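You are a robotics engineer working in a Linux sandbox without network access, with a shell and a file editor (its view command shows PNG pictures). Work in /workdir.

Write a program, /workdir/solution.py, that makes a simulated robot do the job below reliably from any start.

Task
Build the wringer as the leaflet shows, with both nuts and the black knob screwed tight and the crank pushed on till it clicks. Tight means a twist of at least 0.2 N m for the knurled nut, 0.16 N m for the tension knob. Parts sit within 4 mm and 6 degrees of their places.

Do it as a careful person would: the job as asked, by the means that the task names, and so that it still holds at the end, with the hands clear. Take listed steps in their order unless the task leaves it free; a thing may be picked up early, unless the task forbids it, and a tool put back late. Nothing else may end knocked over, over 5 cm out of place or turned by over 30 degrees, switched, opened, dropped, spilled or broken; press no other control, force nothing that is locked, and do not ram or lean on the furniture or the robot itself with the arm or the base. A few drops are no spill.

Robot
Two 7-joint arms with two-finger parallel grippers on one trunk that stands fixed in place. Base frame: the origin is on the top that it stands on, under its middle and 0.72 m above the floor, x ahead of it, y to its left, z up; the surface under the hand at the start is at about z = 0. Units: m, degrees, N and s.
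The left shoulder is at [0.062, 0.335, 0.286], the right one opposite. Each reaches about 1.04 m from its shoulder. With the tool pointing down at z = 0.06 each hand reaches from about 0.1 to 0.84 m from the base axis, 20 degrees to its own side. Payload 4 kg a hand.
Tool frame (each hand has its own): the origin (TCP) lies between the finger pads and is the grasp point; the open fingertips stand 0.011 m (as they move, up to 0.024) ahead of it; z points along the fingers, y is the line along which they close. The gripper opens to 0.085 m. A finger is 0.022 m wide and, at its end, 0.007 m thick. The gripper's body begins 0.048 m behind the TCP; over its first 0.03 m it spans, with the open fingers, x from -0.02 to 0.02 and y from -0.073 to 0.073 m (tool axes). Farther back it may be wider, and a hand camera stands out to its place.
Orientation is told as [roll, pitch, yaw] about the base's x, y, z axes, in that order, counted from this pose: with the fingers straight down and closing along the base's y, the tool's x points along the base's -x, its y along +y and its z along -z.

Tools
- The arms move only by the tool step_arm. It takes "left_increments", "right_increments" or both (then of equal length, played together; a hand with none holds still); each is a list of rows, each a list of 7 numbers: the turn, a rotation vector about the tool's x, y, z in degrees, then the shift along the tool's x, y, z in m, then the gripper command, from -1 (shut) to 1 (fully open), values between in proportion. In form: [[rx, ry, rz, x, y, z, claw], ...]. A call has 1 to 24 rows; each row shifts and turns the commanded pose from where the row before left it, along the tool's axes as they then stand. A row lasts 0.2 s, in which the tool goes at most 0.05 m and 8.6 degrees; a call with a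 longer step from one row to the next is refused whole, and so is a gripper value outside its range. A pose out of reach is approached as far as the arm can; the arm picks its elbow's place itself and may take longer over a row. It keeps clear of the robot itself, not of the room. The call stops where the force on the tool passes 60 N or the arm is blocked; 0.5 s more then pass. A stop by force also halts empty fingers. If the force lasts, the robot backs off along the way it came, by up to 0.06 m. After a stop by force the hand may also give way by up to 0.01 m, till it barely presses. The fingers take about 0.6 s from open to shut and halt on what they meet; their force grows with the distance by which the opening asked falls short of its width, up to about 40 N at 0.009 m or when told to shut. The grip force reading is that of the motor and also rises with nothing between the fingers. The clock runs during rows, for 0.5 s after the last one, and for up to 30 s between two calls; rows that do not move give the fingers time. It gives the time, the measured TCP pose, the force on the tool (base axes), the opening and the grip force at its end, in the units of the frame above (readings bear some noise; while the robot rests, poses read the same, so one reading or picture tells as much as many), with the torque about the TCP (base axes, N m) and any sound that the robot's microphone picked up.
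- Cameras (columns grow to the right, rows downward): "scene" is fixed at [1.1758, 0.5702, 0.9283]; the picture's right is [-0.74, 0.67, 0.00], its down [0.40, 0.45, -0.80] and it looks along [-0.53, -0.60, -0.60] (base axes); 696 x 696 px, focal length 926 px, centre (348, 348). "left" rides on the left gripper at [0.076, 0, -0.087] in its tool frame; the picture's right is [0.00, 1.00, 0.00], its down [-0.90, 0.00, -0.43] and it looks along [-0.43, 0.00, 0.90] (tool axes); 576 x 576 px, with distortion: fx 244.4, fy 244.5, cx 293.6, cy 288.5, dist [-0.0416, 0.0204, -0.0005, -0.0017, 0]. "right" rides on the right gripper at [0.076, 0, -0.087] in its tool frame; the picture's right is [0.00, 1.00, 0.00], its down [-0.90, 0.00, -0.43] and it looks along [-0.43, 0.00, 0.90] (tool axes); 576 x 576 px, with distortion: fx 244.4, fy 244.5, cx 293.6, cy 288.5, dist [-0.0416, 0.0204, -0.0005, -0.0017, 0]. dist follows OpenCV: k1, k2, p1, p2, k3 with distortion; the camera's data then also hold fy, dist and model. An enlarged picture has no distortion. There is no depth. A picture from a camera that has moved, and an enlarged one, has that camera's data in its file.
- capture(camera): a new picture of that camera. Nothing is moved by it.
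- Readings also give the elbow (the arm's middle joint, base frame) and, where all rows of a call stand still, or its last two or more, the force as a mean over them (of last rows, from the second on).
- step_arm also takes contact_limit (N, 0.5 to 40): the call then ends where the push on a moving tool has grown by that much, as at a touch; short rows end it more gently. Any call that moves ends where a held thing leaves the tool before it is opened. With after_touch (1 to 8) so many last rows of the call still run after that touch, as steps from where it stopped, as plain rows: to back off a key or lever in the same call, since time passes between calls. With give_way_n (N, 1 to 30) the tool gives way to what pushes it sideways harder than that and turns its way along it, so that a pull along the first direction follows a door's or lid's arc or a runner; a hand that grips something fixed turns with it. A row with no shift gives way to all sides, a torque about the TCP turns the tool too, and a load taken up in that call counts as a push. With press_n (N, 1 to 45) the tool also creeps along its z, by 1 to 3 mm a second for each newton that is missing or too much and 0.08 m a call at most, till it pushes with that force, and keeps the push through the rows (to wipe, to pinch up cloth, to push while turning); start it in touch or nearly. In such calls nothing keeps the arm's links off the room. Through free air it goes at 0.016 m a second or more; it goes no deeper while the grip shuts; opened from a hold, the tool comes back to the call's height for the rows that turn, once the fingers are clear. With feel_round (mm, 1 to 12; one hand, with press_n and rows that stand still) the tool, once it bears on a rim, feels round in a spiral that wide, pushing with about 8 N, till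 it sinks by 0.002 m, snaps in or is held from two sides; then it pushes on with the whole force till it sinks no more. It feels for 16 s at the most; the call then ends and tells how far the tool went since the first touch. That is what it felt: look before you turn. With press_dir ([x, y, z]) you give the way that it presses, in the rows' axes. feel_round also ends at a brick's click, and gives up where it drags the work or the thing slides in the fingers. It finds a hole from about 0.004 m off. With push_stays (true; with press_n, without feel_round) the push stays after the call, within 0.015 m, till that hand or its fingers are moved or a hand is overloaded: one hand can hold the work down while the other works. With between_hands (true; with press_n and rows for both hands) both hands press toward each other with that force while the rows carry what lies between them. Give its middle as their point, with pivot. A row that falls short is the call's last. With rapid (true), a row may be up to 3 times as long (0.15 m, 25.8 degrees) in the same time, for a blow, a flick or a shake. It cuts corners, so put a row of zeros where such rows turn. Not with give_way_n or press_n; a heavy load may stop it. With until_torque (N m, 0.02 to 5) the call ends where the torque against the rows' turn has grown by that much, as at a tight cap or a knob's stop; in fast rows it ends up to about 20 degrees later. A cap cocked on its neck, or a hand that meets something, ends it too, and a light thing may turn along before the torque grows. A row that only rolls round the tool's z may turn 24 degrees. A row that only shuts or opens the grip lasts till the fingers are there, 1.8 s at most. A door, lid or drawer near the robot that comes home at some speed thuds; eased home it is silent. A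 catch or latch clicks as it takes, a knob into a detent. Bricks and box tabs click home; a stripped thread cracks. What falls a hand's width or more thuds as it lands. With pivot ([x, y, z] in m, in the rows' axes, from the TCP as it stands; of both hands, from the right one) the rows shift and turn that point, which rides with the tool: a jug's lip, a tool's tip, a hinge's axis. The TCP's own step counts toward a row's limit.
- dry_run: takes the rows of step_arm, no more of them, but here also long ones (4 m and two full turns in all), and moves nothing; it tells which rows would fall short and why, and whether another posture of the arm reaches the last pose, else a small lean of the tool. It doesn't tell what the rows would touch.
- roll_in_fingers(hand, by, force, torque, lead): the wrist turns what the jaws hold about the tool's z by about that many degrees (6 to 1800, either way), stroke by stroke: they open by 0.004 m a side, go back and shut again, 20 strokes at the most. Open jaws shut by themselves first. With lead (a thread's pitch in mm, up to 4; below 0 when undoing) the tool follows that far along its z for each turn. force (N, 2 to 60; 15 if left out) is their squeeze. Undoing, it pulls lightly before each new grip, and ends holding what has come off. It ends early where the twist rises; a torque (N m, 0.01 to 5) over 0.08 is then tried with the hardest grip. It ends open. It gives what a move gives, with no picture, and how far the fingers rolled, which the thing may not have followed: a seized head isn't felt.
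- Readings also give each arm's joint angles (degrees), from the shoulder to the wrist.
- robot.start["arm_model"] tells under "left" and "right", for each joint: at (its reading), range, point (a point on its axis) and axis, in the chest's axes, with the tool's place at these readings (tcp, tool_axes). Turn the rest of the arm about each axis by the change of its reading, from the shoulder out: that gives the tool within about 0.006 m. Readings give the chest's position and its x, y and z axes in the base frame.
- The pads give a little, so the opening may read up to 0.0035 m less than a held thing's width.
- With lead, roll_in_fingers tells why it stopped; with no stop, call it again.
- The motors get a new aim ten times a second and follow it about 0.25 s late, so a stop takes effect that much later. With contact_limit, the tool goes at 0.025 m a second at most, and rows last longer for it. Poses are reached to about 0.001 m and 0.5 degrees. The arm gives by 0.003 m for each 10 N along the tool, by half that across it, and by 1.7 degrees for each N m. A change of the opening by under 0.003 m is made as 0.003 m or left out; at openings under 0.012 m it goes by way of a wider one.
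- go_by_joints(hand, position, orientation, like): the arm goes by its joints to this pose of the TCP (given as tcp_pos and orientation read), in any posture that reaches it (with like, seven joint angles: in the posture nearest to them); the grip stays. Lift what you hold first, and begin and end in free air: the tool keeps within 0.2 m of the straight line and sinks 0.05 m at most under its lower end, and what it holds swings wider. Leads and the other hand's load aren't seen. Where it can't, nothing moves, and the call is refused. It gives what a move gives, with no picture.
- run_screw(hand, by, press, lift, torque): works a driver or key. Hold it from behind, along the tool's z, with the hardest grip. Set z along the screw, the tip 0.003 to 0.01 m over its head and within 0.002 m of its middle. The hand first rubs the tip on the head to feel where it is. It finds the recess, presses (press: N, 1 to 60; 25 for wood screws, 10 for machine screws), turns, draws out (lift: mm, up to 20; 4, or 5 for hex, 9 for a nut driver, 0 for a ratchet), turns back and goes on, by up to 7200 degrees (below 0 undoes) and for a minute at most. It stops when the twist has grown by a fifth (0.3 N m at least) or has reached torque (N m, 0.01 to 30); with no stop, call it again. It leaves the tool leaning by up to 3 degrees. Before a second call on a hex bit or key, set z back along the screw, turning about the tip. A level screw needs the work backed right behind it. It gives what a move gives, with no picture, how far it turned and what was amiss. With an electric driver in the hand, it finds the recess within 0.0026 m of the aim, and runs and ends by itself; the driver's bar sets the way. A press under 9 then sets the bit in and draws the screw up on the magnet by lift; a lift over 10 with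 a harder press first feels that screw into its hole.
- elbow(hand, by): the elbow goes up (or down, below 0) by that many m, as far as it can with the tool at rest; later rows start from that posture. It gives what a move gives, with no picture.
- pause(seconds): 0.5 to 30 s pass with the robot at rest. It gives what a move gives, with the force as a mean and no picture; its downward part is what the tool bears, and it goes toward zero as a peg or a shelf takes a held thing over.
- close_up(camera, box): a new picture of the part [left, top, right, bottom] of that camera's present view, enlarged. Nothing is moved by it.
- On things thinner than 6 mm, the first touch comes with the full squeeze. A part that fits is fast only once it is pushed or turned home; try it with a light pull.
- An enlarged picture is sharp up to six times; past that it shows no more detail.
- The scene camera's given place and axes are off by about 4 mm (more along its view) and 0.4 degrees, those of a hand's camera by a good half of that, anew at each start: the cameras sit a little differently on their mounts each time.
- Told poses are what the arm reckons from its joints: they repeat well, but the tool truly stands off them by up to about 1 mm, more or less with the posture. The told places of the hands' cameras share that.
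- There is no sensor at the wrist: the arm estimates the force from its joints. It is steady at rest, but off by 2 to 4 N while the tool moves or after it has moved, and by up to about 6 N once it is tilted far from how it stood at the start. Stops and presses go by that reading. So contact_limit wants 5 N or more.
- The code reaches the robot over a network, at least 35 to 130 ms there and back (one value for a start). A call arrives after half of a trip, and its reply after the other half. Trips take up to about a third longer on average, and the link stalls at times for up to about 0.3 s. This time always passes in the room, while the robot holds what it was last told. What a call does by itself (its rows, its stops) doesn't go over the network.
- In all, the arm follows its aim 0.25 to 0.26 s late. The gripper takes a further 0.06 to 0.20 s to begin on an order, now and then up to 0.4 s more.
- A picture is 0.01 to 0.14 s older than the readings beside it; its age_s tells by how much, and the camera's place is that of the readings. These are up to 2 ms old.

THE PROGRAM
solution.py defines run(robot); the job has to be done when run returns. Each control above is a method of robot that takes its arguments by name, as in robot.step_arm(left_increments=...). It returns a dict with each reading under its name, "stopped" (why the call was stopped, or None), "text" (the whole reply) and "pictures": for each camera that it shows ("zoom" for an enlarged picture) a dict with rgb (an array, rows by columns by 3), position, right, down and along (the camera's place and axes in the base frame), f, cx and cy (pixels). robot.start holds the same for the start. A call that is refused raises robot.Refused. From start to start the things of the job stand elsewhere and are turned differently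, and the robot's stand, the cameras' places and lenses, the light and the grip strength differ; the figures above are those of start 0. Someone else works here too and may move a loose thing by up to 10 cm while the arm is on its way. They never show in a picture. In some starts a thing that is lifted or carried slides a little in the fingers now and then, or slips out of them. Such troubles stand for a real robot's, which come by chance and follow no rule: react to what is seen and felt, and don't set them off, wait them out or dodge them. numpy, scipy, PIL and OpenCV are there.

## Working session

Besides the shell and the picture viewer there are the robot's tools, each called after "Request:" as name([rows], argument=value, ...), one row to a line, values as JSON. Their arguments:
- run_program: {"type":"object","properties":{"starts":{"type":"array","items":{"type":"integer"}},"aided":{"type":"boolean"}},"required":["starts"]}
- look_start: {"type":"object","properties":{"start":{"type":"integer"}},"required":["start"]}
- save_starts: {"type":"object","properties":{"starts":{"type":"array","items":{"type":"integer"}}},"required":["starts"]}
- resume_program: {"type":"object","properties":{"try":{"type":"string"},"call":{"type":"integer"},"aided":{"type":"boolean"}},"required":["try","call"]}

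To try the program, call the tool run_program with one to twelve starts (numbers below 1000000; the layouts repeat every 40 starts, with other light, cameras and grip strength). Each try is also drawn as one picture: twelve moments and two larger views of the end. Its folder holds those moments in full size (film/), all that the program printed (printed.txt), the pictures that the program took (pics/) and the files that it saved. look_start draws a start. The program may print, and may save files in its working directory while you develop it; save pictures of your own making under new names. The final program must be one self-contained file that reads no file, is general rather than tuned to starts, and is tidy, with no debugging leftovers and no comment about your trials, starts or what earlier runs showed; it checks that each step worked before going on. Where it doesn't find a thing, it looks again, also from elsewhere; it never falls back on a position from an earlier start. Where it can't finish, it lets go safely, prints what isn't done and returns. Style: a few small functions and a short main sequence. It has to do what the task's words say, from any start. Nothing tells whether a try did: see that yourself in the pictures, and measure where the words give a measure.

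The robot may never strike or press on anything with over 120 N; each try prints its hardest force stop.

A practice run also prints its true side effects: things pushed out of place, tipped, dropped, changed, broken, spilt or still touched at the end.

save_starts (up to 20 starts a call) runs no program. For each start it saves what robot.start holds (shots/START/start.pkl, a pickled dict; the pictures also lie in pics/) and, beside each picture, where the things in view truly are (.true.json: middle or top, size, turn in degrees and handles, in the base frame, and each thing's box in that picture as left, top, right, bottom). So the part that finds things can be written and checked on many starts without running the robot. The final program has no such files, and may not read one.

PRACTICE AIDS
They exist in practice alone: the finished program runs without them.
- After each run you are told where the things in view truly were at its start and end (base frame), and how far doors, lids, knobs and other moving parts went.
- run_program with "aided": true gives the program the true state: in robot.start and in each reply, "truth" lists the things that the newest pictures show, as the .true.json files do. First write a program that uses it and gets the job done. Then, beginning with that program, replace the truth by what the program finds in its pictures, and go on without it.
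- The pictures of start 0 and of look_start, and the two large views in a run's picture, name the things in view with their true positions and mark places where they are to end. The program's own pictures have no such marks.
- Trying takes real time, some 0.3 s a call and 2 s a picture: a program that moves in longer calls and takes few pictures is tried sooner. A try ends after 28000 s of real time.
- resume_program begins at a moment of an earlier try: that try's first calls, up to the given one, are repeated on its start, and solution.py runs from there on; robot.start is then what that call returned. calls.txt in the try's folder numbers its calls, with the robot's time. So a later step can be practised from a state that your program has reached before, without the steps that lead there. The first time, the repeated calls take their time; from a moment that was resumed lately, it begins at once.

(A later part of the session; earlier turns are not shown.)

Request:
run_program(starts=[48027,49003,50018,51029,52034,53012,54025,55036,56009,57030])

```text
start 48027: the program ran to its end; ended at 2787 s after 2238 calls; force stops 0; side effects: none; picture: runs/034_start48027/film.png
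truly, at the start (base frame, m): drip pan middle [0.3, 0.076, 0.021], turned -17.0 degrees; drive roller middle [0.491, -0.321, 0.03], turned 180.0 degrees; pressure roller middle [0.564, -0.33, 0.03], turned 180.0 degrees; bearing fork middle [0.309, -0.132, 0.039], turned -15.0 degrees; pressure block middle [0.535, -0.121, 0.032], turned -118.0 degrees; rubber buffer middle [0.349, -0.103, 0.017], turned -87.0 degrees; bearing fork middle [0.368, -0.157, 0.039], turned -94.0 degrees; pressure block middle [0.48, -0.065, 0.032], turned 90.0 degrees; rubber buffer middle [0.434, -0.105, 0.017], turned 168.0 degrees; pressure bar middle [0.435, -0.545, 0.021], turned -180.0 degrees; bridge plate middle [0.41, -0.762, 0.021], turned 21.0 degrees; feed board middle [0.435, -0.623, 0.021], turned -180.0 degrees; knurled nut middle [0.538, 0.099, 0.017], turned -8.0 degrees; knurled nut middle [0.607, -0.106, 0.009], turned 92.0 degrees; tension knob middle [0.531, -0.002, 0.027], turned 81.0 degrees; crank middle [0.311, -0.044, 0.049], turned -180.0 degrees
truly, at the end (base frame, m): drip pan middle [0.351, -0.33, 0.037], turned -90.0 degrees; drive roller middle [0.349, -0.322, 0.094], turned -180.0 degrees; pressure roller middle [0.351, -0.331, 0.135], turned -180.0 degrees; bearing fork middle [0.35, -0.456, 0.109], turned -90.0 degrees; pressure block middle [0.35, -0.205, 0.164], turned -90.0 degrees; rubber buffer middle [0.349, -0.205, 0.171], turned -84.0 degrees; bearing fork middle [0.35, -0.205, 0.109], turned -90.0 degrees; pressure block middle [0.35, -0.456, 0.164], turned 90.0 degrees; rubber buffer middle [0.35, -0.455, 0.171], turned 133.0 degrees; pressure bar middle [0.349, -0.311, 0.187], turned 90.0 degrees; bridge plate middle [0.411, -0.764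, 0.019], turned 21.0 degrees; feed board middle [0.435, -0.623, 0.021], turned -180.0 degrees; knurled nut middle [0.538, 0.099, 0.017], turned -8.0 degrees; knurled nut middle [0.607, -0.106, 0.009], turned 92.0 degrees; tension knob middle [0.53, -0.027, 0.027], turned -7.0 degrees; crank middle [0.311, -0.044, 0.049], turned -180.0 degrees
Trying again: the bar is not in its seat.
Trying again: there is no way to grip the bar.
Trying again: there is no way to grip the bar.
Trying again: there is no way to grip the bar.
Trying again: there is no way to grip the bar.
Stopped: no bar is to be seen. Not done: bar, bridge, nut, nut, knob, feed board, crank.

start 49003: the program ran to its end; ended at 1546 s after 556 calls; force stops 0; side effects: none; picture: runs/034_start49003/film.png
truly, at the start (base frame, m): drip pan middle [0.385, 0.055, 0.021], turned 180.0 degrees; drive roller middle [0.491, -0.321, 0.03], turned 180.0 degrees; pressure roller middle [0.564, -0.33, 0.03], turned 180.0 degrees; bearing fork middle [0.4, -0.115, 0.039], turned 90.0 degrees; pressure block middle [0.48, -0.12, 0.032], turned 90.0 degrees; rubber buffer middle [0.537, -0.116, 0.017], turned 111.0 degrees; bearing fork middle [0.332, -0.128, 0.039], turned 89.0 degrees; pressure block middle [0.594, -0.073, 0.032], turned 38.0 degrees; rubber buffer middle [0.58, -0.162, 0.017], turned 170.0 degrees; pressure bar middle [0.435, -0.545, 0.021], turned 180.0 degrees; bridge plate middle [0.41, -0.742, 0.024], turned 171.0 degrees; feed board middle [0.435, -0.623, 0.021], turned 180.0 degrees; knurled nut middle [0.609, -0.002, 0.013], turned -87.0 degrees; knurled nut middle [0.537, 0.023, 0.017], turned -79.0 degrees; tension knob middle [0.448, -0.01, 0.026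], turned 144.0 degrees; crank middle [0.311, -0.044, 0.049], turned -180.0 degrees
truly, at the end (base frame, m): drip pan middle [0.351, -0.331, 0.037], turned 90.0 degrees; drive roller middle [0.35, -0.324, 0.094], turned 180.0 degrees; pressure roller middle [0.349, -0.331, 0.135], turned 0.0 degrees; bearing fork middle [0.349, -0.456, 0.109], turned 90.0 degrees; pressure block middle [0.35, -0.455, 0.164], turned 90.0 degrees; rubber buffer middle [0.351, -0.206, 0.171], turned 89.0 degrees; bearing fork middle [0.35, -0.205, 0.109], turned 90.0 degrees; pressure block middle [0.35, -0.206, 0.164], turned 90.0 degrees; rubber buffer middle [0.349, -0.455, 0.171], turned 144.0 degrees; pressure bar middle [0.35, -0.331, 0.183], turned 90.0 degrees; bridge plate middle [0.35, -0.33, 0.206], turned 90.0 degrees; feed board middle [0.411, -0.331, 0.105], turned 90.0 degrees; knurled nut middle [0.327, -0.206, 0.22], turned 152.0 degrees; knurled nut middle [0.373, -0.456, 0.22], turned -150.0 degrees; tension knob middle [0.35, -0.33, 0.212], turned 151.0 degrees; crank middle [0.351, -0.15, 0.065], turned -2.0 degrees
Trying again: the nut slipped out.

start 50018: the program ran to its end; ended at 1436 s after 509 calls; force stops 0; side effects: none; picture: runs/034_start50018/film.png
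truly, at the start (base frame, m): drip pan middle [0.481, 0.107, 0.02], turned -179.0 degrees; drive roller middle [0.541, -0.321, 0.03], turned 180.0 degrees; pressure roller middle [0.614, -0.33, 0.03], turned 180.0 degrees; bearing fork middle [0.434, -0.147, 0.039], turned -81.0 degrees; pressure block middle [0.594, -0.084, 0.032], turned 173.0 degrees; rubber buffer middle [0.628, -0.144, 0.017], turned 73.0 degrees; bearing fork middle [0.431, -0.067, 0.039], turned 125.0 degrees; pressure block middle [0.517, -0.071, 0.032], turned 62.0 degrees; rubber buffer middle [0.368, -0.123, 0.017], turned 142.0 degrees; pressure bar middle [0.485, -0.545, 0.021], turned -180.0 degrees; bridge plate middle [0.513, -0.718, 0.024], turned -167.0 degrees; feed board middle [0.485, -0.623, 0.021], turned -180.0 degrees; knurled nut middle [0.474, 0.042, 0.017], turned -140.0 degrees; knurled nut middle [0.611, -0.012, 0.017], turned -139.0 degrees; tension knob middle [0.627, 0.097, 0.027], turned 109.0 degrees; crank middle [0.361, -0.044, 0.049], turned -180.0 degrees
truly, at the end (base frame, m): drip pan middle [0.4, -0.331, 0.037], turned 90.0 degrees; drive roller middle [0.4, -0.323, 0.094], turned 180.0 degrees; pressure roller middle [0.401, -0.332, 0.135], turned 180.0 degrees; bearing fork middle [0.4, -0.206, 0.109], turned -90.0 degrees; pressure block middle [0.399, -0.456, 0.164], turned 90.0 degrees; rubber buffer middle [0.4, -0.456, 0.171], turned 54.0 degrees; bearing fork middle [0.4, -0.456, 0.109], turned 90.0 degrees; pressure block middle [0.4, -0.206, 0.164], turned 90.0 degrees; rubber buffer middle [0.399, -0.205, 0.171], turned 76.0 degrees; pressure bar middle [0.399, -0.332, 0.183], turned 90.0 degrees; bridge plate middle [0.4, -0.331, 0.206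], turned -90.0 degrees; feed board middle [0.462, -0.331, 0.105], turned 90.0 degrees; knurled nut middle [0.423, -0.455, 0.22], turned 137.0 degrees; knurled nut middle [0.377, -0.205, 0.22], turned -172.0 degrees; tension knob middle [0.4, -0.331, 0.212], turned 151.0 degrees; crank middle [0.401, -0.15, 0.065], turned -1.0 degrees

start 51029: the program ran to its end; ended at 1672 s after 661 calls; force stops 0; side effects: none; picture: runs/034_start51029/film.png
truly, at the start (base frame, m): drip pan middle [0.316, 0.113, 0.02], turned 79.0 degrees; drive roller middle [0.391, -0.321, 0.03], turned 180.0 degrees; pressure roller middle [0.464, -0.33, 0.03], turned 180.0 degrees; bearing fork middle [0.297, -0.134, 0.039], turned -114.0 degrees; pressure block middle [0.533, -0.138, 0.011], turned -27.0 degrees; rubber buffer middle [0.303, -0.078, 0.017], turned -95.0 degrees; bearing fork middle [0.386, -0.117, 0.039], turned -83.0 degrees; pressure block middle [0.38, -0.065, 0.032], turned 90.0 degrees; rubber buffer middle [0.466, -0.051, 0.017], turned -79.0 degrees; pressure bar middle [0.335, -0.545, 0.021], turned 180.0 degrees; bridge plate middle [0.335, -0.715, 0.024], turned 180.0 degrees; feed board middle [0.335, -0.623, 0.021], turned 180.0 degrees; knurled nut middle [0.438, 0.032, 0.017], turned 53.0 degrees; knurled nut middle [0.438, 0.097, 0.017], turned -14.0 degrees; tension knob middle [0.515, 0.099, 0.018], turned -60.0 degrees; crank middle [0.211, -0.044, 0.049], turned -180.0 degrees
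truly, at the end (base frame, m): drip pan middle [0.251, -0.329, 0.037], turned 90.0 degrees; drive roller middle [0.249, -0.323, 0.094], turned 180.0 degrees; pressure roller middle [0.25, -0.331, 0.135], turned 180.0 degrees; bearing fork middle [0.249, -0.205, 0.109], turned 90.0 degrees; pressure block middle [0.25, -0.205, 0.164], turned -90.0 degrees; rubber buffer middle [0.25, -0.455, 0.171], turned -140.0 degrees; bearing fork middle [0.249, -0.456, 0.109], turned -90.0 degrees; pressure block middle [0.25, -0.455, 0.164], turned 90.0 degrees; rubber buffer middle [0.25, -0.205, 0.171], turned -145.0 degrees; pressure bar middle [0.252, -0.33, 0.183], turned 90.0 degrees; bridge plate middle [0.25, -0.33, 0.206], turned 90.0 degrees; feed board middle [0.311, -0.331, 0.105], turned 90.0 degrees; knurled nut middle [0.273, -0.455, 0.22], turned -30.0 degrees; knurled nut middle [0.227, -0.205, 0.22], turned -49.0 degrees; tension knob middle [0.25, -0.33, 0.212], turned -60.0 degrees; crank middle [0.249, -0.15, 0.065], turned -13.0 degrees
Trying again: the block slipped out.
Trying again: the bar slipped out.

start 52034: the program ran to its end; ended at 1457 s after 521 calls; force stops 0; side effects: none; picture: runs/034_start52034/film.png
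truly, at the start (base frame, m): drip pan middle [0.24, 0.118, 0.021], turned 6.0 degrees; drive roller middle [0.441, -0.271, 0.03], turned 180.0 degrees; pressure roller middle [0.514, -0.28, 0.03], turned 180.0 degrees; bearing fork middle [0.389, -0.08, 0.039], turned 125.0 degrees; pressure block middle [0.587, -0.011, 0.011], turned 0.0 degrees; rubber buffer middle [0.51, -0.056, 0.017], turned 91.0 degrees; bearing fork middle [0.31, -0.004, 0.039], turned -55.0 degrees; pressure block middle [0.43, -0.015, 0.032], turned 90.0 degrees; rubber buffer middle [0.479, -0.016, 0.017], turned 12.0 degrees; pressure bar middle [0.385, -0.495, 0.021], turned 180.0 degrees; bridge plate middle [0.354, -0.719, 0.017], turned 2.0 degrees; feed board middle [0.385, -0.573, 0.021], turned 180.0 degrees; knurled nut middle [0.426, 0.09, 0.017], turned -37.0 degrees; knurled nut middle [0.555, 0.105, 0.011], turned 100.0 degrees; tension knob middle [0.499, 0.23, 0.018], turned -100.0 degrees; crank middle [0.261, 0.006, 0.049], turned -180.0 degrees
truly, at the end (base frame, m): drip pan middle [0.301, -0.279, 0.037], turned 90.0 degrees; drive roller middle [0.3, -0.273, 0.094], turned 180.0 degrees; pressure roller middle [0.299, -0.281, 0.135], turned -180.0 degrees; bearing fork middle [0.3, -0.406, 0.109], turned 90.0 degrees; pressure block middle [0.3, -0.156, 0.164], turned 90.0 degrees; rubber buffer middle [0.3, -0.406, 0.171], turned 58.0 degrees; bearing fork middle [0.3, -0.156, 0.109], turned -90.0 degrees; pressure block middle [0.3, -0.406, 0.164], turned 90.0 degrees; rubber buffer middle [0.3, -0.156, 0.171], turned -42.0 degrees; pressure bar middle [0.301, -0.282, 0.183], turned 90.0 degrees; bridge plate middle [0.3, -0.279, 0.206], turned -90.0 degrees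; feed board middle [0.361, -0.281, 0.105], turned -90.0 degrees; knurled nut middle [0.323, -0.405, 0.22], turned -157.0 degrees; knurled nut middle [0.277, -0.155, 0.22], turned 60.0 degrees; tension knob middle [0.3, -0.279, 0.212], turned -47.0 degrees; crank middle [0.301, -0.1, 0.065], turned -1.0 degrees

start 53012: the program ran to its end; ended at 1457 s after 517 calls; force stops 0; side effects: none; picture: runs/034_start53012/film.png
truly, at the start (base frame, m): drip pan middle [0.435, 0.005, 0.021], turned -180.0 degrees; drive roller middle [0.541, -0.371, 0.03], turned 180.0 degrees; pressure roller middle [0.614, -0.38, 0.03], turned 180.0 degrees; bearing fork middle [0.627, -0.13, 0.039], turned -57.0 degrees; pressure block middle [0.517, -0.157, 0.032], turned -75.0 degrees; rubber buffer middle [0.436, -0.136, 0.017], turned 95.0 degrees; bearing fork middle [0.382, -0.178, 0.039], turned 151.0 degrees; pressure block middle [0.53, -0.115, 0.032], turned 90.0 degrees; rubber buffer middle [0.662, -0.186, 0.01], turned -91.0 degrees; pressure bar middle [0.485, -0.595, 0.021], turned -180.0 degrees; bridge plate middle [0.478, -0.82, 0.019], turned -164.0 degrees; feed board middle [0.485, -0.673, 0.021], turned -180.0 degrees; knurled nut middle [0.575, 0.06, 0.009], turned -76.0 degrees; knurled nut middle [0.653, -0.007, 0.012], turned -47.0 degrees; tension knob middle [0.553, -0.055, 0.036], turned 90.0 degrees; crank middle [0.361, -0.094, 0.049], turned -180.0 degrees
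truly, at the end (base frame, m): drip pan middle [0.4, -0.381, 0.037], turned 91.0 degrees; drive roller middle [0.4, -0.373, 0.094], turned 0.0 degrees; pressure roller middle [0.401, -0.382, 0.135], turned 180.0 degrees; bearing fork middle [0.4, -0.506, 0.109], turned -90.0 degrees; pressure block middle [0.4, -0.506, 0.164], turned -90.0 degrees; rubber buffer middle [0.399, -0.506, 0.171], turned 73.0 degrees; bearing fork middle [0.401, -0.256, 0.109], turned 90.0 degrees; pressure block middle [0.4, -0.256, 0.164], turned 90.0 degrees; rubber buffer middle [0.399, -0.255, 0.171], turned -4.0 degrees; pressure bar middle [0.398, -0.382, 0.183], turned 90.0 degrees; bridge plate middle [0.401, -0.38, 0.206], turned 90.0 degrees; feed board middle [0.461, -0.381, 0.105], turned -90.0 degrees; knurled nut middle [0.423, -0.505, 0.22], turned -129.0 degrees; knurled nut middle [0.377, -0.255, 0.22], turned -113.0 degrees; tension knob middle [0.401, -0.38, 0.212], turned 76.0 degrees; crank middle [0.402, -0.2, 0.065], turned -1.0 degrees

start 54025: the program ran to its end; ended at 1497 s after 537 calls; force stops 0; side effects: none; picture: runs/034_start54025/film.png
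truly, at the start (base frame, m): drip pan middle [0.435, 0.105, 0.021], turned 180.0 degrees; drive roller middle [0.541, -0.271, 0.03], turned 180.0 degrees; pressure roller middle [0.614, -0.28, 0.03], turned 180.0 degrees; bearing fork middle [0.45, -0.065, 0.039], turned 90.0 degrees; pressure block middle [0.56, -0.087, 0.032], turned -70.0 degrees; rubber buffer middle [0.663, -0.066, 0.011], turned -84.0 degrees; bearing fork middle [0.365, -0.096, 0.039], turned -109.0 degrees; pressure block middle [0.507, -0.014, 0.032], turned -83.0 degrees; rubber buffer middle [0.402, -0.027, 0.017], turned 42.0 degrees; pressure bar middle [0.485, -0.495, 0.021], turned 180.0 degrees; bridge plate middle [0.485, -0.665, 0.024], turned 180.0 degrees; feed board middle [0.485, -0.573, 0.021], turned 180.0 degrees; knurled nut middle [0.511, 0.161, 0.009], turned 178.0 degrees; knurled nut middle [0.636, 0.143, 0.017], turned 1.0 degrees; tension knob middle [0.586, 0.011, 0.027], turned 80.0 degrees; crank middle [0.361, 0.006, 0.049], turned -180.0 degrees
truly, at the end (base frame, m): drip pan middle [0.4, -0.279, 0.037], turned 90.0 degrees; drive roller middle [0.4, -0.273, 0.094], turned 180.0 degrees; pressure roller middle [0.399, -0.28, 0.135], turned 0.0 degrees; bearing fork middle [0.4, -0.406, 0.109], turned 90.0 degrees; pressure block middle [0.4, -0.406, 0.164], turned -90.0 degrees; rubber buffer middle [0.4, -0.156, 0.171], turned -109.0 degrees; bearing fork middle [0.4, -0.156, 0.109], turned 90.0 degrees; pressure block middle [0.401, -0.156, 0.164], turned -90.0 degrees; rubber buffer middle [0.401, -0.406, 0.171], turned 34.0 degrees; bridge plate middle [0.401, -0.279, 0.206], turned 90.0 degrees; feed board middle [0.461, -0.281, 0.105], turned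 -90.0 degrees; knurled nut middle [0.377, -0.155, 0.22], turned 158.0 degrees; knurled nut middle [0.423, -0.405, 0.22], turned -78.0 degrees; tension knob middle [0.401, -0.279, 0.212], turned 165.0 degrees; crank middle [0.401, -0.1, 0.065], turned -22.0 degrees; wringer frame middle [0.413, -0.28, 0.117], turned 90.0 degrees
Trying again: the fingers did not close on the part.

start 55036: the program ran to its end; ended at 1465 s after 545 calls; force stops 0; side effects: none; picture: runs/034_start55036/film.png
truly, at the start (base frame, m): drip pan middle [0.435, 0.105, 0.021], turned 180.0 degrees; drive roller middle [0.541, -0.271, 0.03], turned 180.0 degrees; pressure roller middle [0.614, -0.28, 0.03], turned 180.0 degrees; bearing fork middle [0.466, -0.049, 0.039], turned 76.0 degrees; pressure block middle [0.398, -0.086, 0.032], turned 4.0 degrees; rubber buffer middle [0.582, -0.061, 0.017], turned -148.0 degrees; bearing fork middle [0.425, 0.002, 0.039], turned -67.0 degrees; pressure block middle [0.574, -0.006, 0.032], turned 63.0 degrees; rubber buffer middle [0.655, -0.022, 0.013], turned -178.0 degrees; pressure bar middle [0.485, -0.495, 0.021], turned 180.0 degrees; bridge plate middle [0.534, -0.707, 0.02], turned 6.0 degrees; feed board middle [0.485, -0.573, 0.021], turned 180.0 degrees; knurled nut middle [0.564, 0.121, 0.017], turned -167.0 degrees; knurled nut middle [0.627, 0.164, 0.008], turned -172.0 degrees; tension knob middle [0.483, 0.031, 0.026], turned 89.0 degrees; crank middle [0.361, 0.006, 0.049], turned -180.0 degrees
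truly, at the end (base frame, m): drip pan middle [0.4, -0.281, 0.037], turned 90.0 degrees; drive roller middle [0.4, -0.273, 0.094], turned 180.0 degrees; pressure roller middle [0.4, -0.282, 0.135], turned 0.0 degrees; bearing fork middle [0.4, -0.156, 0.109], turned 90.0 degrees; pressure block middle [0.4, -0.156, 0.164], turned -90.0 degrees; rubber buffer middle [0.4, -0.406, 0.171], turned -178.0 degrees; bearing fork middle [0.399, -0.406, 0.109], turned -90.0 degrees; pressure block middle [0.4, -0.406, 0.164], turned 90.0 degrees; rubber buffer middle [0.4, -0.155, 0.171], turned 178.0 degrees; pressure bar middle [0.402, -0.281, 0.183], turned 90.0 degrees; bridge plate middle [0.4, -0.28, 0.206], turned 90.0 degrees; feed board middle [0.461, -0.28, 0.105], turned -90.0 degrees; knurled nut middle [0.423, -0.405, 0.22], turned 116.0 degrees; knurled nut middle [0.377, -0.155, 0.22], turned 112.0 degrees; tension knob middle [0.4, -0.28, 0.212], turned 166.0 degrees; crank middle [0.401, -0.1, 0.065], turned -1.0 degrees
Trying again: the fork slipped out.

start 56009: the program ran to its end; ended at 1513 s after 604 calls; force stops 0; side effects: none; picture: runs/034_start56009/film.png
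truly, at the start (base frame, m): drip pan middle [0.351, 0.161, 0.019], turned 6.0 degrees; drive roller middle [0.441, -0.271, 0.03], turned 180.0 degrees; pressure roller middle [0.514, -0.28, 0.03], turned 180.0 degrees; bearing fork middle [0.361, -0.099, 0.039], turned -95.0 degrees; pressure block middle [0.43, -0.07, 0.032], turned 90.0 degrees; rubber buffer middle [0.533, -0.095, 0.017], turned 4.0 degrees; bearing fork middle [0.35, -0.005, 0.039], turned 90.0 degrees; pressure block middle [0.455, -0.026, 0.032], turned -77.0 degrees; rubber buffer middle [0.529, -0.05, 0.017], turned -177.0 degrees; pressure bar middle [0.385, -0.495, 0.021], turned 180.0 degrees; bridge plate middle [0.386, -0.706, 0.021], turned 4.0 degrees; feed board middle [0.385, -0.573, 0.021], turned 180.0 degrees; knurled nut middle [0.33, 0.064, 0.017], turned 137.0 degrees; knurled nut middle [0.517, 0.079, 0.017], turned -174.0 degrees; tension knob middle [0.485, 0.128, 0.027], turned -94.0 degrees; crank middle [0.261, 0.006, 0.049], turned -180.0 degrees
truly, at the end (base frame, m): drip pan middle [0.3, -0.28, 0.037], turned 90.0 degrees; drive roller middle [0.3, -0.273, 0.094], turned 180.0 degrees; pressure roller middle [0.301, -0.282, 0.135], turned 180.0 degrees; bearing fork middle [0.3, -0.156, 0.109], turned -90.0 degrees; pressure block middle [0.299, -0.156, 0.164], turned 90.0 degrees; rubber buffer middle [0.299, -0.406, 0.171], turned -74.0 degrees; bearing fork middle [0.3, -0.406, 0.109], turned 90.0 degrees; pressure block middle [0.299, -0.406, 0.164], turned -90.0 degrees; rubber buffer middle [0.3, -0.156, 0.171], turned -180.0 degrees; bridge plate middle [0.3, -0.28, 0.206], turned -90.0 degrees; feed board middle [0.361, -0.28, 0.105], turned -90.0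 degrees; knurled nut middle [0.323, -0.405, 0.22], turned 42.0 degrees; knurled nut middle [0.277, -0.155, 0.22], turned -158.0 degrees; tension knob middle [0.3, -0.28, 0.212], turned 166.0 degrees; crank middle [0.301, -0.1, 0.065], turned -1.0 degrees; yellow t-shirt middle [0.339, 0.371, 0.031], its own corners (two of the hem, then the upper outer ends) [[0.367, 0.405, 0.002], [0.356, 0.347, 0.001], [0.371, 0.285, 0.001], [0.302, 0.419, 0.001]], the middle of its top edge [0.323, 0.315, 0.022], 20% lying open
Trying again: the bar slipped out.
Trying again: the bar slipped out.
Trying again: the fingers did not close on the part.
Trying again: the nut slipped out.

start 57030: the program ran to its end; ended at 1596 s after 532 calls; force stops 0; side effects: none; picture: runs/034_start57030/film.png
truly, at the start (base frame, m): drip pan middle [0.388, 0.136, 0.021], turned -166.0 degrees; drive roller middle [0.541, -0.271, 0.03], turned 180.0 degrees; pressure roller middle [0.614, -0.28, 0.03], turned 180.0 degrees; bearing fork middle [0.45, -0.065, 0.039], turned 90.0 degrees; pressure block middle [0.53, -0.07, 0.032], turned 90.0 degrees; rubber buffer middle [0.666, -0.05, 0.011], turned 81.0 degrees; bearing fork middle [0.461, -0.005, 0.039], turned -126.0 degrees; pressure block middle [0.594, -0.042, 0.032], turned -117.0 degrees; rubber buffer middle [0.38, -0.102, 0.017], turned 141.0 degrees; pressure bar middle [0.485, -0.495, 0.021], turned 180.0 degrees; bridge plate middle [0.466, -0.673, 0.024], turned -9.0 degrees; feed board middle [0.485, -0.573, 0.021], turned 180.0 degrees; knurled nut middle [0.443, 0.052, 0.017], turned 160.0 degrees; knurled nut middle [0.537, 0.071, 0.017], turned -106.0 degrees; tension knob middle [0.656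, 0.03, 0.018], turned -163.0 degrees; crank middle [0.361, 0.006, 0.049], turned -180.0 degrees
truly, at the end (base frame, m): drip pan middle [0.4, -0.281, 0.037], turned 90.0 degrees; drive roller middle [0.4, -0.273, 0.094], turned 180.0 degrees; pressure roller middle [0.4, -0.281, 0.135], turned 0.0 degrees; bearing fork middle [0.4, -0.406, 0.109], turned 90.0 degrees; pressure block middle [0.4, -0.406, 0.164], turned 90.0 degrees; rubber buffer middle [0.401, -0.156, 0.171], turned 74.0 degrees; bearing fork middle [0.4, -0.156, 0.109], turned -90.0 degrees; pressure block middle [0.401, -0.156, 0.164], turned -90.0 degrees; rubber buffer middle [0.4, -0.406, 0.171], turned 64.0 degrees; pressure bar middle [0.401, -0.281, 0.183], turned 90.0 degrees; bridge plate middle [0.401, -0.28, 0.206], turned -90.0 degrees; feed board middle [0.462, -0.281, 0.105], turned -90.0 degrees; knurled nut middle [0.423, -0.405, 0.22], turned 82.0 degrees; knurled nut middle [0.377, -0.155, 0.22], turned 146.0 degrees; tension knob middle [0.401, -0.28, 0.212], turned -75.0 degrees; crank middle [0.401, -0.1, 0.065], turned -1.0 degrees
```

```bash
cd /workdir && cmp solution.py dev/solution_v034.py && echo same; ls runs/034_start48027 | head; ls runs/034_start48027/pics | wc -l; cat runs/034_start48027/printed.txt; wc -l runs/034_start48027/calls.txt; ls runs | tail -12
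```

```text
same
calls.txt
film
film.png
pics
printed.txt
solution.py
3272
Trying again: the bar is not in its seat.
Trying again: there is no way to grip the bar.
Trying again: there is no way to grip the bar.
Trying again: there is no way to grip the bar.
Trying again: there is no way to grip the bar.
Stopped: no bar is to be seen. Not done: bar, bridge, nut, nut, knob, feed board, crank.
2238 runs/034_start48027/calls.txt
033_start46037
033_start47039
034_start48027
034_start49003
034_start50018
034_start51029
034_start52034
034_start53012
034_start54025
034_start55036
034_start56009
034_start57030
```

```bash
cd /workdir && cat src/70_job.py
```

```text
# ---------------------------------------------------------------- taking a part and bringing it to its place

IN_HAND = (1.5, 1, 3, 1, 5, 1)
TOUCH = 8
TRIES = 12


def around(shape, at, margin):
    return apply(at, box(*zip(shape.corners.min(0) - margin, shape.corners.max(0) + margin)))


def inspect(hand, bench, plan):
    """Look at a loose part from beside and from behind the planned grip and note how it lies; False if it has moved."""
    part, behind, bodies = plan.part, plan.tool @ shift(z=-STAND_OFF), bench.obstacles()
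    beside = max((behind @ shift(x, y, -35) for x, y in ((0, 60), (0, -60), (50, 0), (-50, 0))),
                 key=lambda tool: (hand.joints_for(tool) is not None, clearance(tool, plan.opening, bodies)))
    views, shape, others = [], part.kind.shape, bench.standing(part)
    for tool in (beside, behind):
        hand.travel(tool, bench.bodies())
        views.append(hand.look(around(shape, part.at, 14)))
    found = polished(part.kind, fit(shape, part.at, views, others), views, others)
    if found.share < SURE:
        anew = bench.search(part.kind, views, apply(part.at, shape.middle), 60 + shape.radius, part)
        found = best([found, anew] if anew else [found])
    if found.share < LIKELY:
        bench.forget(part)
        raise Mishap(f"the {part.kind.name} is no longer where it was")
    moved = apply(found.at, shape.middle) - apply(part.at, shape.middle)
    part.at = found.at
    return np.linalg.norm(moved) < 10


def close_on(hand, tool, width, squeeze=np.inf):
    """Come down the tool's axis, feeling for anything in the way, and shut the fingers on a thing so wide."""
    reached = hand.move(tool @ shift(z=-12), 10, contact_limit=TOUCH)
    reached = reached and hand.follow([tool @ shift(z=-back) for back in (9, 6, 3, 0)], contact_limit=TOUCH)
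    if reached or hand.is_near(tool, 3, 3):
        hand.grip(width - squeeze)
        if abs(hand.opening - width) < min(5.5, squeeze - 1.5):
            return
        hand.grip(max(width, hand.opening) + 15)
    hand.move(hand.pose @ shift(z=-40), 20)
    raise Mishap("the fingers did not close on the part")


def take(hand, bench, plan):
    behind = plan.tool @ shift(z=-STAND_OFF)
    hand.command = plan.opening
    if hand.is_near(behind, 15, 12):
        hand.move(behind)
    else:
        hand.travel(behind, bench.bodies())
    close_on(hand, plan.tool, plan.grip.width, plan.part.kind.squeeze)
    bench.loose.remove(plan.part)
    lay = plan.part.at @ plan.twin
    held = inverse(hand.pose) @ lay
    hand.load = Part(plan.part.kind, shift(y=(inverse(plan.grip.at) - held)[1, 3]) @ held, plan.grip.width, lay)
    hand.move(shift(z=25) @ hand.pose, 9)


def track_frame(bench, views, others=()):
    """Follow the frame if it has shifted; a real jump has to be borne out by many edges."""
    shape = BRIDGED_FRAME if bench.is_bridged() else FRAME
    others = [*others] + [body for body in bench.standing() if body[0] not in (FRAME, BRIDGE)]
    found = fit(shape, level(bench.frame), views, others, (2, 2, 0.8, 0.05, 0.05, 0.5))
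    if found.share < LIKELY:
        found = shaken(shape, found, views, others, (9, 9, 0.8, 0.05, 0.05, 3), np.eye(3))
    if found.share > LIKELY and (found.merit > 1 or close(found.at, bench.frame, 4, 2)):
        bench.frame = found.at


def tip_offset(bench, step, goal, view, others):
    """How far across the way in the tip that a part goes onto stands from its seat."""
    name, tip, play = step.onto
    host = min((part for part in bench.fitted if part.kind.name == name), key=lambda part: np.linalg.norm((part.at - goal)[:3, 3]))
    found = fit(host.kind.shape, bench.frame @ host.at, [view], others + bench.standing(host), play)
    if found.share > LIKELY:
        host.at = inverse(bench.frame) @ found.at
    offset = apply(host.at, tip) - goal[:3, 3]
    return np.clip(offset - step.way * (offset @ step.way), -3, 3)


def sight(hand, bench, step, goal):
    """Look at the held part and the frame in one picture; returns the tool's pose with the part at its goal."""
    load, shape = hand.load, hand.load.kind.shape
    mouth = bench.frame @ pose(-step.way * step.entry) @ goal
    places = ((hand.pose @ load.at, 10), (mouth, 30), (bench.frame @ goal, 0))
    view = hand.look(np.vstack([around(shape, at, margin) for at, margin in places]))
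    axes = view.tool[:3, :3]
    held = fit(shape, view.tool @ load.at, [view], [], IN_HAND, axes)
    slid = shaken(shape, held, [view], [], (8, 1, 8, 1, 12, 1), axes)
    held = slid if slid.share > SURE + 0.05 and slid.evidence > 1.17 * held.evidence else held
    if held.share > LIKELY:
        load.at = inverse(view.tool) @ held.at
    others = [(shape, view.tool @ load.at)]
    track_frame(bench, [view], others)
    if step.onto:
        goal = pose(tip_offset(bench, step, goal, view, others)) @ goal
    return bench.frame @ goal @ inverse(load.at)


def aim(hand, bench, step, goal, back):
    """Sight the held part on its goal, once more if that takes a real move; returns the tool's pose at the goal."""
    seated = sight(hand, bench, step, goal)
    if hand.is_near(back @ seated, 7, 5):
        return seated
    if np.isinf(strain([seated, back @ seated], hand) + crowding([(seated, hand.load.width)], bench.obstacles())):
        raise Mishap(f"the {step.kind.name} has slid too far in the fingers")
    hand.move(back @ seated, 10, contact_limit=TOUCH)
    return sight(hand, bench, step, goal)


def slide_in(hand, seated, way, entry):
    """Bring the held part along its way till it touches; returns how far short of its seat that leaves it."""
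    def short():
        return (seated - hand.pose)[:3, 3] @ way

    def push(limit):
        hand.follow([pose(-way * rise) @ seated for rise in np.arange(short() - 2, -5, -3)], contact_limit=limit)

    if hand.move(pose(-way * (entry + 6)) @ seated, 8, contact_limit=TOUCH):
        push(TOUCH)
    if entry and 3 < short() < entry + 5:
        hand.follow([hand.pose] * 4, press_n=12, feel_round=3, press_dir=(way @ hand.pose[:3, :3]).tolist())
        if 3 < short():
            push(TOUCH + 4)
    return short()


def deliver(hand, bench, step, goal):
    """Carry the held part to a goal (the frame's own frame) and let it go there; returns where that was."""
    way = bench.frame[:3, :3] @ step.way
    back = pose(-way * (step.entry + HOVER))
    hand.travel(back @ bench.frame @ goal @ inverse(hand.load.at), bench.bodies())
    for allowed in (3, 4, 5, 6):
        seated = aim(hand, bench, step, goal, back)
        if -7 < slide_in(hand, seated, way, step.entry) < (min(step.entry * 0.6, allowed) if step.entry else 3 * allowed):
            break
        hand.move(back @ seated, 10)
    else:
        raise Mishap(f"the {step.kind.name} would not go in")
    load, hand.load = hand.load, None
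    at = hand.pose @ load.at
    hand.grip(load.width + RELEASE)
    hand.move(hand.pose @ shift(z=-40), 10, contact_limit=15)
    hand.move(shift(z=max(25, step.entry)) @ hand.pose)
    return at


def set_down(hand, bench, goal):
    kind = hand.load.kind
    bench.loose.append(Part(kind, deliver(hand, bench, Step(kind, [goal], 0, []), goal)))


def put_aside(hand, bench):
    """Lay the held part on a free spot, or a long one back where it lay; a little above it if the fingers are in the way."""
    load, grip = hand.load, Grip(inverse(hand.load.at), hand.load.width, 0)
    choices = [lying_places(bench, load, ups, hand) for ups in (load.kind.ups, [(hand.pose @ load.at)[2, :3], -load.at[2, :3]])]
    choices.insert(0 if load.kind.shape.radius > 90 else 2, [load.taken_from])
    for rise, places in itertools.product((0, 5, 10, 20), choices):
        rests = [shift(z=rise) @ at for at in places]
        _, index = way_to_leave(rests, grip, -Z, 0, MOST_LEAN, bench.obstacles(), hand)
        if index is not None:
            return set_down(hand, bench, inverse(bench.frame) @ rests[index])
    raise Mishap(f"there is no room to lay the {load.kind.name} down")


def seen_near(hand, bench, kind, seats, slack, without=None):
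    """Look for a part at any of these seats, from more places if in doubt; returns its fit and how far off it lies."""
    def judge(views):
        others, results = bench.standing(without), []
        for seat in bench.frame @ np.array(seats):
            found = fit(shape, seat, views, others, (2, 2, 2, 3, 3, 3))
            found = shaken(shape, found, views, others) if len(views) > 1 else found
            moved = apply(found.at, shape.corners) - apply(seat, shape.corners)
            results.append((found, max(np.abs(moved[:, 2]).max(), np.linalg.norm(moved.mean(0)))))
        return max(results, key=lambda result: result[0].merit)

    shape, spot = kind.shape, apply(bench.frame @ seats[0], kind.shape.middle)
    found, off = judge([hand.look(around(shape, bench.frame @ seats[0], 25))])
    if found.share < SURE or off > slack:
        views = two_views(hand, bench, spot, 430, shape.radius + 40, (-90, 90))
        track_frame(bench, views)
        found, off = judge(views)
    return found, off


def is_seated(hand, bench, step, seat, left_at):
    """Whether a part that left the fingers at this pose now sits in its seat; if not, it is noted as loose or missing."""
    bench.last_seen[step.kind] = apply(left_at, step.kind.shape.middle)
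    from_seat = inverse(bench.frame @ seat) @ left_at
    if np.linalg.norm(from_seat[:2, 3]) > 30:
        return False
    seat = seat @ heading(from_seat) if step.pitch else seat
    found, off = seen_near(hand, bench, step.kind, [seat], step.slack)
    if found.share > LIKELY and off < step.slack:
        bench.fitted.append(Part(step.kind, seat))
        return True
    if found.share > SURE:
        bench.loose.append(Part(step.kind, found.at))
    raise Mishap(f"the {step.kind.name} is not in its seat")


def choose(hand, bench, step, seat, parts):
    plan = min((plan_step(bench, step, seat, part, hand) for part in parts), key=lambda plan: plan.cost)
    if plan.cost == np.inf:
        plan = plan_step(bench, step, seat, parts[0], hand, makeshift_grips(bench, parts[0], hand))
    if plan.cost == np.inf:
        bench.forget(parts[0])
        raise Mishap(f"there is no way to grip the {step.kind.name}")
    return plan


def bring(hand, bench, step, seat):
    """Take a part of the step's kind to its seat, or to a better place to start from; True if it is seated."""
    if step.kind in bench.missing():
        hand.command = FULLY_OPEN
        look_for(hand, bench, step.kind)
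    plan = choose(hand, bench, step, seat, [part for part in bench.loose if part.kind is step.kind])
    hand.command = min(plan.opening + 15, FULLY_OPEN)
    if not inspect(hand, bench, plan):
        return False
    plan = choose(hand, bench, step, seat, [plan.part])
    take(hand, bench, plan)
    if plan.seats:
        return is_seated(hand, bench, step, seat, deliver(hand, bench, step, plan.goal))
    set_down(hand, bench, plan.goal)
    return False


def fit_part(hand, bench, step, seat, tries=TRIES):
    for _ in range(tries):
        with one_try():
            if hand.lost:
                left_at, hand.load, hand.lost = hand.pose @ hand.load.at, None, False
                if is_seated(hand, bench, step, seat, left_at):
                    return
            if hand.load:
                put_aside(hand, bench)
                track_frame(bench, two_views(hand, bench, bench.frame[:3, 3] + 100 * Z, 430, 200))
            if bring(hand, bench, step, seat):
                return
    raise Mishap(f"the {step.kind.name} could not be fitted")


def stow_knob(hand, bench):
    """Stand the knob in its holder if it lies where it could roll off the table; False if that has to wait for room."""
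    knob = next((part for part in bench.loose if part.kind is STOW.kind), None)
    if knob is None or not 30 < angle(knob.at[:3, 2], Z) < 150:
        return True
    if plan_step(bench, STOW, STOW.seats[0], knob, hand).cost > 30:
        return False
    with suppress(Mishap):
        fit_part(hand, bench, STOW, STOW.seats[0], tries=5)
        bench.loose.append(Part(STOW.kind, bench.frame @ bench.fitted.pop().at))
    return True


# ---------------------------------------------------------------- tightening, and the crank's click

THREAD_TURNS, TIGHT = 6, 0.32


def grip_fitted(hand, bench, part, grips, twins):
    """Shut the fingers on a fitted part with the easiest of the grips."""
    at, bodies = bench.frame @ part.at, bench.obstacles(part)
    options = [(*way_to_take(replace(part.kind, twins=twins), at, grip, bodies, hand), grip) for grip in grips]
    _, choice, grip = min(options, key=lambda option: option[0] + option[2].cost)
    if choice is None:
        raise Mishap(f"the {part.kind.name} is out of reach")
    tool, hand.command = at @ choice[0] @ grip.at, choice[1]
    hand.travel(tool @ shift(z=-45), bench.bodies())
    close_on(hand, tool, grip.width)
    return grip


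def wind(hand, bench, step, part):
    """Turn a threaded part till the twist has twice in a row risen to tight; False if it doesn't."""
    grip = grip_fitted(hand, bench, part, [grip for grip in step.grips if lean(grip.at) < 1], part.kind.twins)
    tight = 0
    for _ in range(7):
        stopped = hand.call("roll_in_fingers", hand=hand.name, by=1800, lead=step.pitch, torque=TIGHT)
        tight = tight + 1 if "torque asked for" in (stopped or "") else 0
        if tight == 2:
            break
    hand.grip(grip.width + 15)
    hand.move(shift(z=50) @ hand.pose)
    return tight == 2


def screw_down(hand, bench, step):
    """Turn the part that was fitted last till it is tight and seen to be home."""
    part = bench.fitted[-1]
    homes = [shift(z=-THREAD_TURNS * step.pitch) @ part.at @ turn(Z, spin) for spin in range(0, 60, 12)]
    for _ in range(3):
        tight = False
        with one_try():
            tight = wind(hand, bench, step, part)
        with one_try():
            found, off = seen_near(hand, bench, part.kind, homes, 3, part)
            if found.share > LIKELY:
                seen = inverse(bench.frame) @ found.at
                part.at = shift(*part.at[:2, 3], seen[2, 3]) @ heading(seen)
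            if tight and off < 3:
                return
    raise Mishap(f"the {part.kind.name} did not come tight")


def poke(hand, bench, part, point, way):
    """The easiest pose in which the shut fingertips touch a point of a part, to push it along a way."""
    options, bodies = [], bench.obstacles(part)
    for tilt, aside, roll in itertools.product(range(25, 76, 10), (0, -20, 20), range(0, 360, 90)):
        axes = turn(Z, aside) @ turn(np.cross(-Z, way), tilt) @ turn(Z, roll) @ DOWN
        pads = apply(axes, np.vstack(fingers(0).pieces[:2]))
        tool = pose(point - pads[pads @ way > (pads @ way).max() - 1.5].mean(0)) @ axes
        if np.isfinite(strain([tool, pose(-30 * way) @ tool, shift(z=200) @ tool], hand)):
            options.append((abs(tilt - 55) / 15 + abs(aside) / 15 + (hand.joints_for(tool)[6] / 130) ** 4, tool))
    _, tool = cheapest(options, lambda tool: crowding([(tool, 0), (pose(-30 * way) @ tool, 0)], bodies))
    if tool is None:
        raise Mishap(f"the {part.kind.name} is out of reach")
    return tool


def push_crank(left, right, bench):
    """Hold the wringer by its bridge with one hand and push the crank with the other, harder and harder till it clicks."""
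    crank, bridge = bench.fitted[-1], next(part for part in bench.fitted if part.kind.name == "bridge")
    way = -bench.frame[:3, 1]
    tool = poke(left, bench, crank, apply(bench.frame @ crank.at, (0, 25.6, 0)), way)
    grip_fitted(right, bench, bridge, pinches((0, -65, 7), X, 60, 7, NEAR_UPRIGHT), [np.eye(4)])
    try:
        left.command = 0
        left.travel(pose(-30 * way) @ tool, bench.bodies())
        left.move(pose(5 * way) @ tool, 5, contact_limit=TOUCH)
        for force in (15, 25, 35, 45):
            if not left.clicked:
                left.follow([left.pose] * 8, press_n=force, press_dir=(way @ left.pose[:3, :3]).tolist())
        if not left.clicked:
            left.move(pose(16 * way) @ tool, 1)
        left.move(pose(-30 * way) @ tool, 10)
    finally:
        right.grip(FULLY_OPEN)
        right.move(right.pose @ shift(z=-60), 15)


def click_crank(left, right, bench):
    for _ in range(3):
        if not (left.clicked or right.clicked):
            with one_try():
                push_crank(left, right, bench)
    if not (left.clicked or right.clicked):
        raise Mishap("the crank did not click")


# ---------------------------------------------------------------- the job

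def make_room(left, right):
    for hand in (left, right):
        hand.move(shift(z=max(0, ALOFT - hand.pose[2, 3])) @ hand.pose)
    left.swing_to(PARKED["left"])


def assemble(left, right, bench, todo):
    stowed = False
    while todo:
        stowed = stowed or stow_knob(right, bench)
        step, seat = todo[0]
        right.clicked = False
        fit_part(right, bench, step, seat)
        if step.pitch:
            screw_down(right, bench, step)
        if step.kind.name == "crank":
            click_crank(left, right, bench)
        todo.pop(0)


def withdraw(hand, bench):
    """Lay down whatever is still held, and take the hand out of the way."""
    for _ in range(3):
        if hand.load and not hand.lost:
            with one_try():
                put_aside(hand, bench)
    with suppress(Mishap):
        hand.load = None
        hand.park(bench.bodies())


def run(robot):
    left, right, bench = Hand(robot, "left"), Hand(robot, "right"), Bench()
    todo = [(step, seat) for step in LEAFLET for seat in step.seats]
    try:
        make_room(left, right)
        take_stock(right, bench)
        assemble(left, right, bench, todo)
    except Mishap as mishap:
        print(f"Stopped: {mishap}. Not done: {', '.join(step.kind.name for step, _ in todo)}.")
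    for hand in (left, right):
        withdraw(hand, bench)
```

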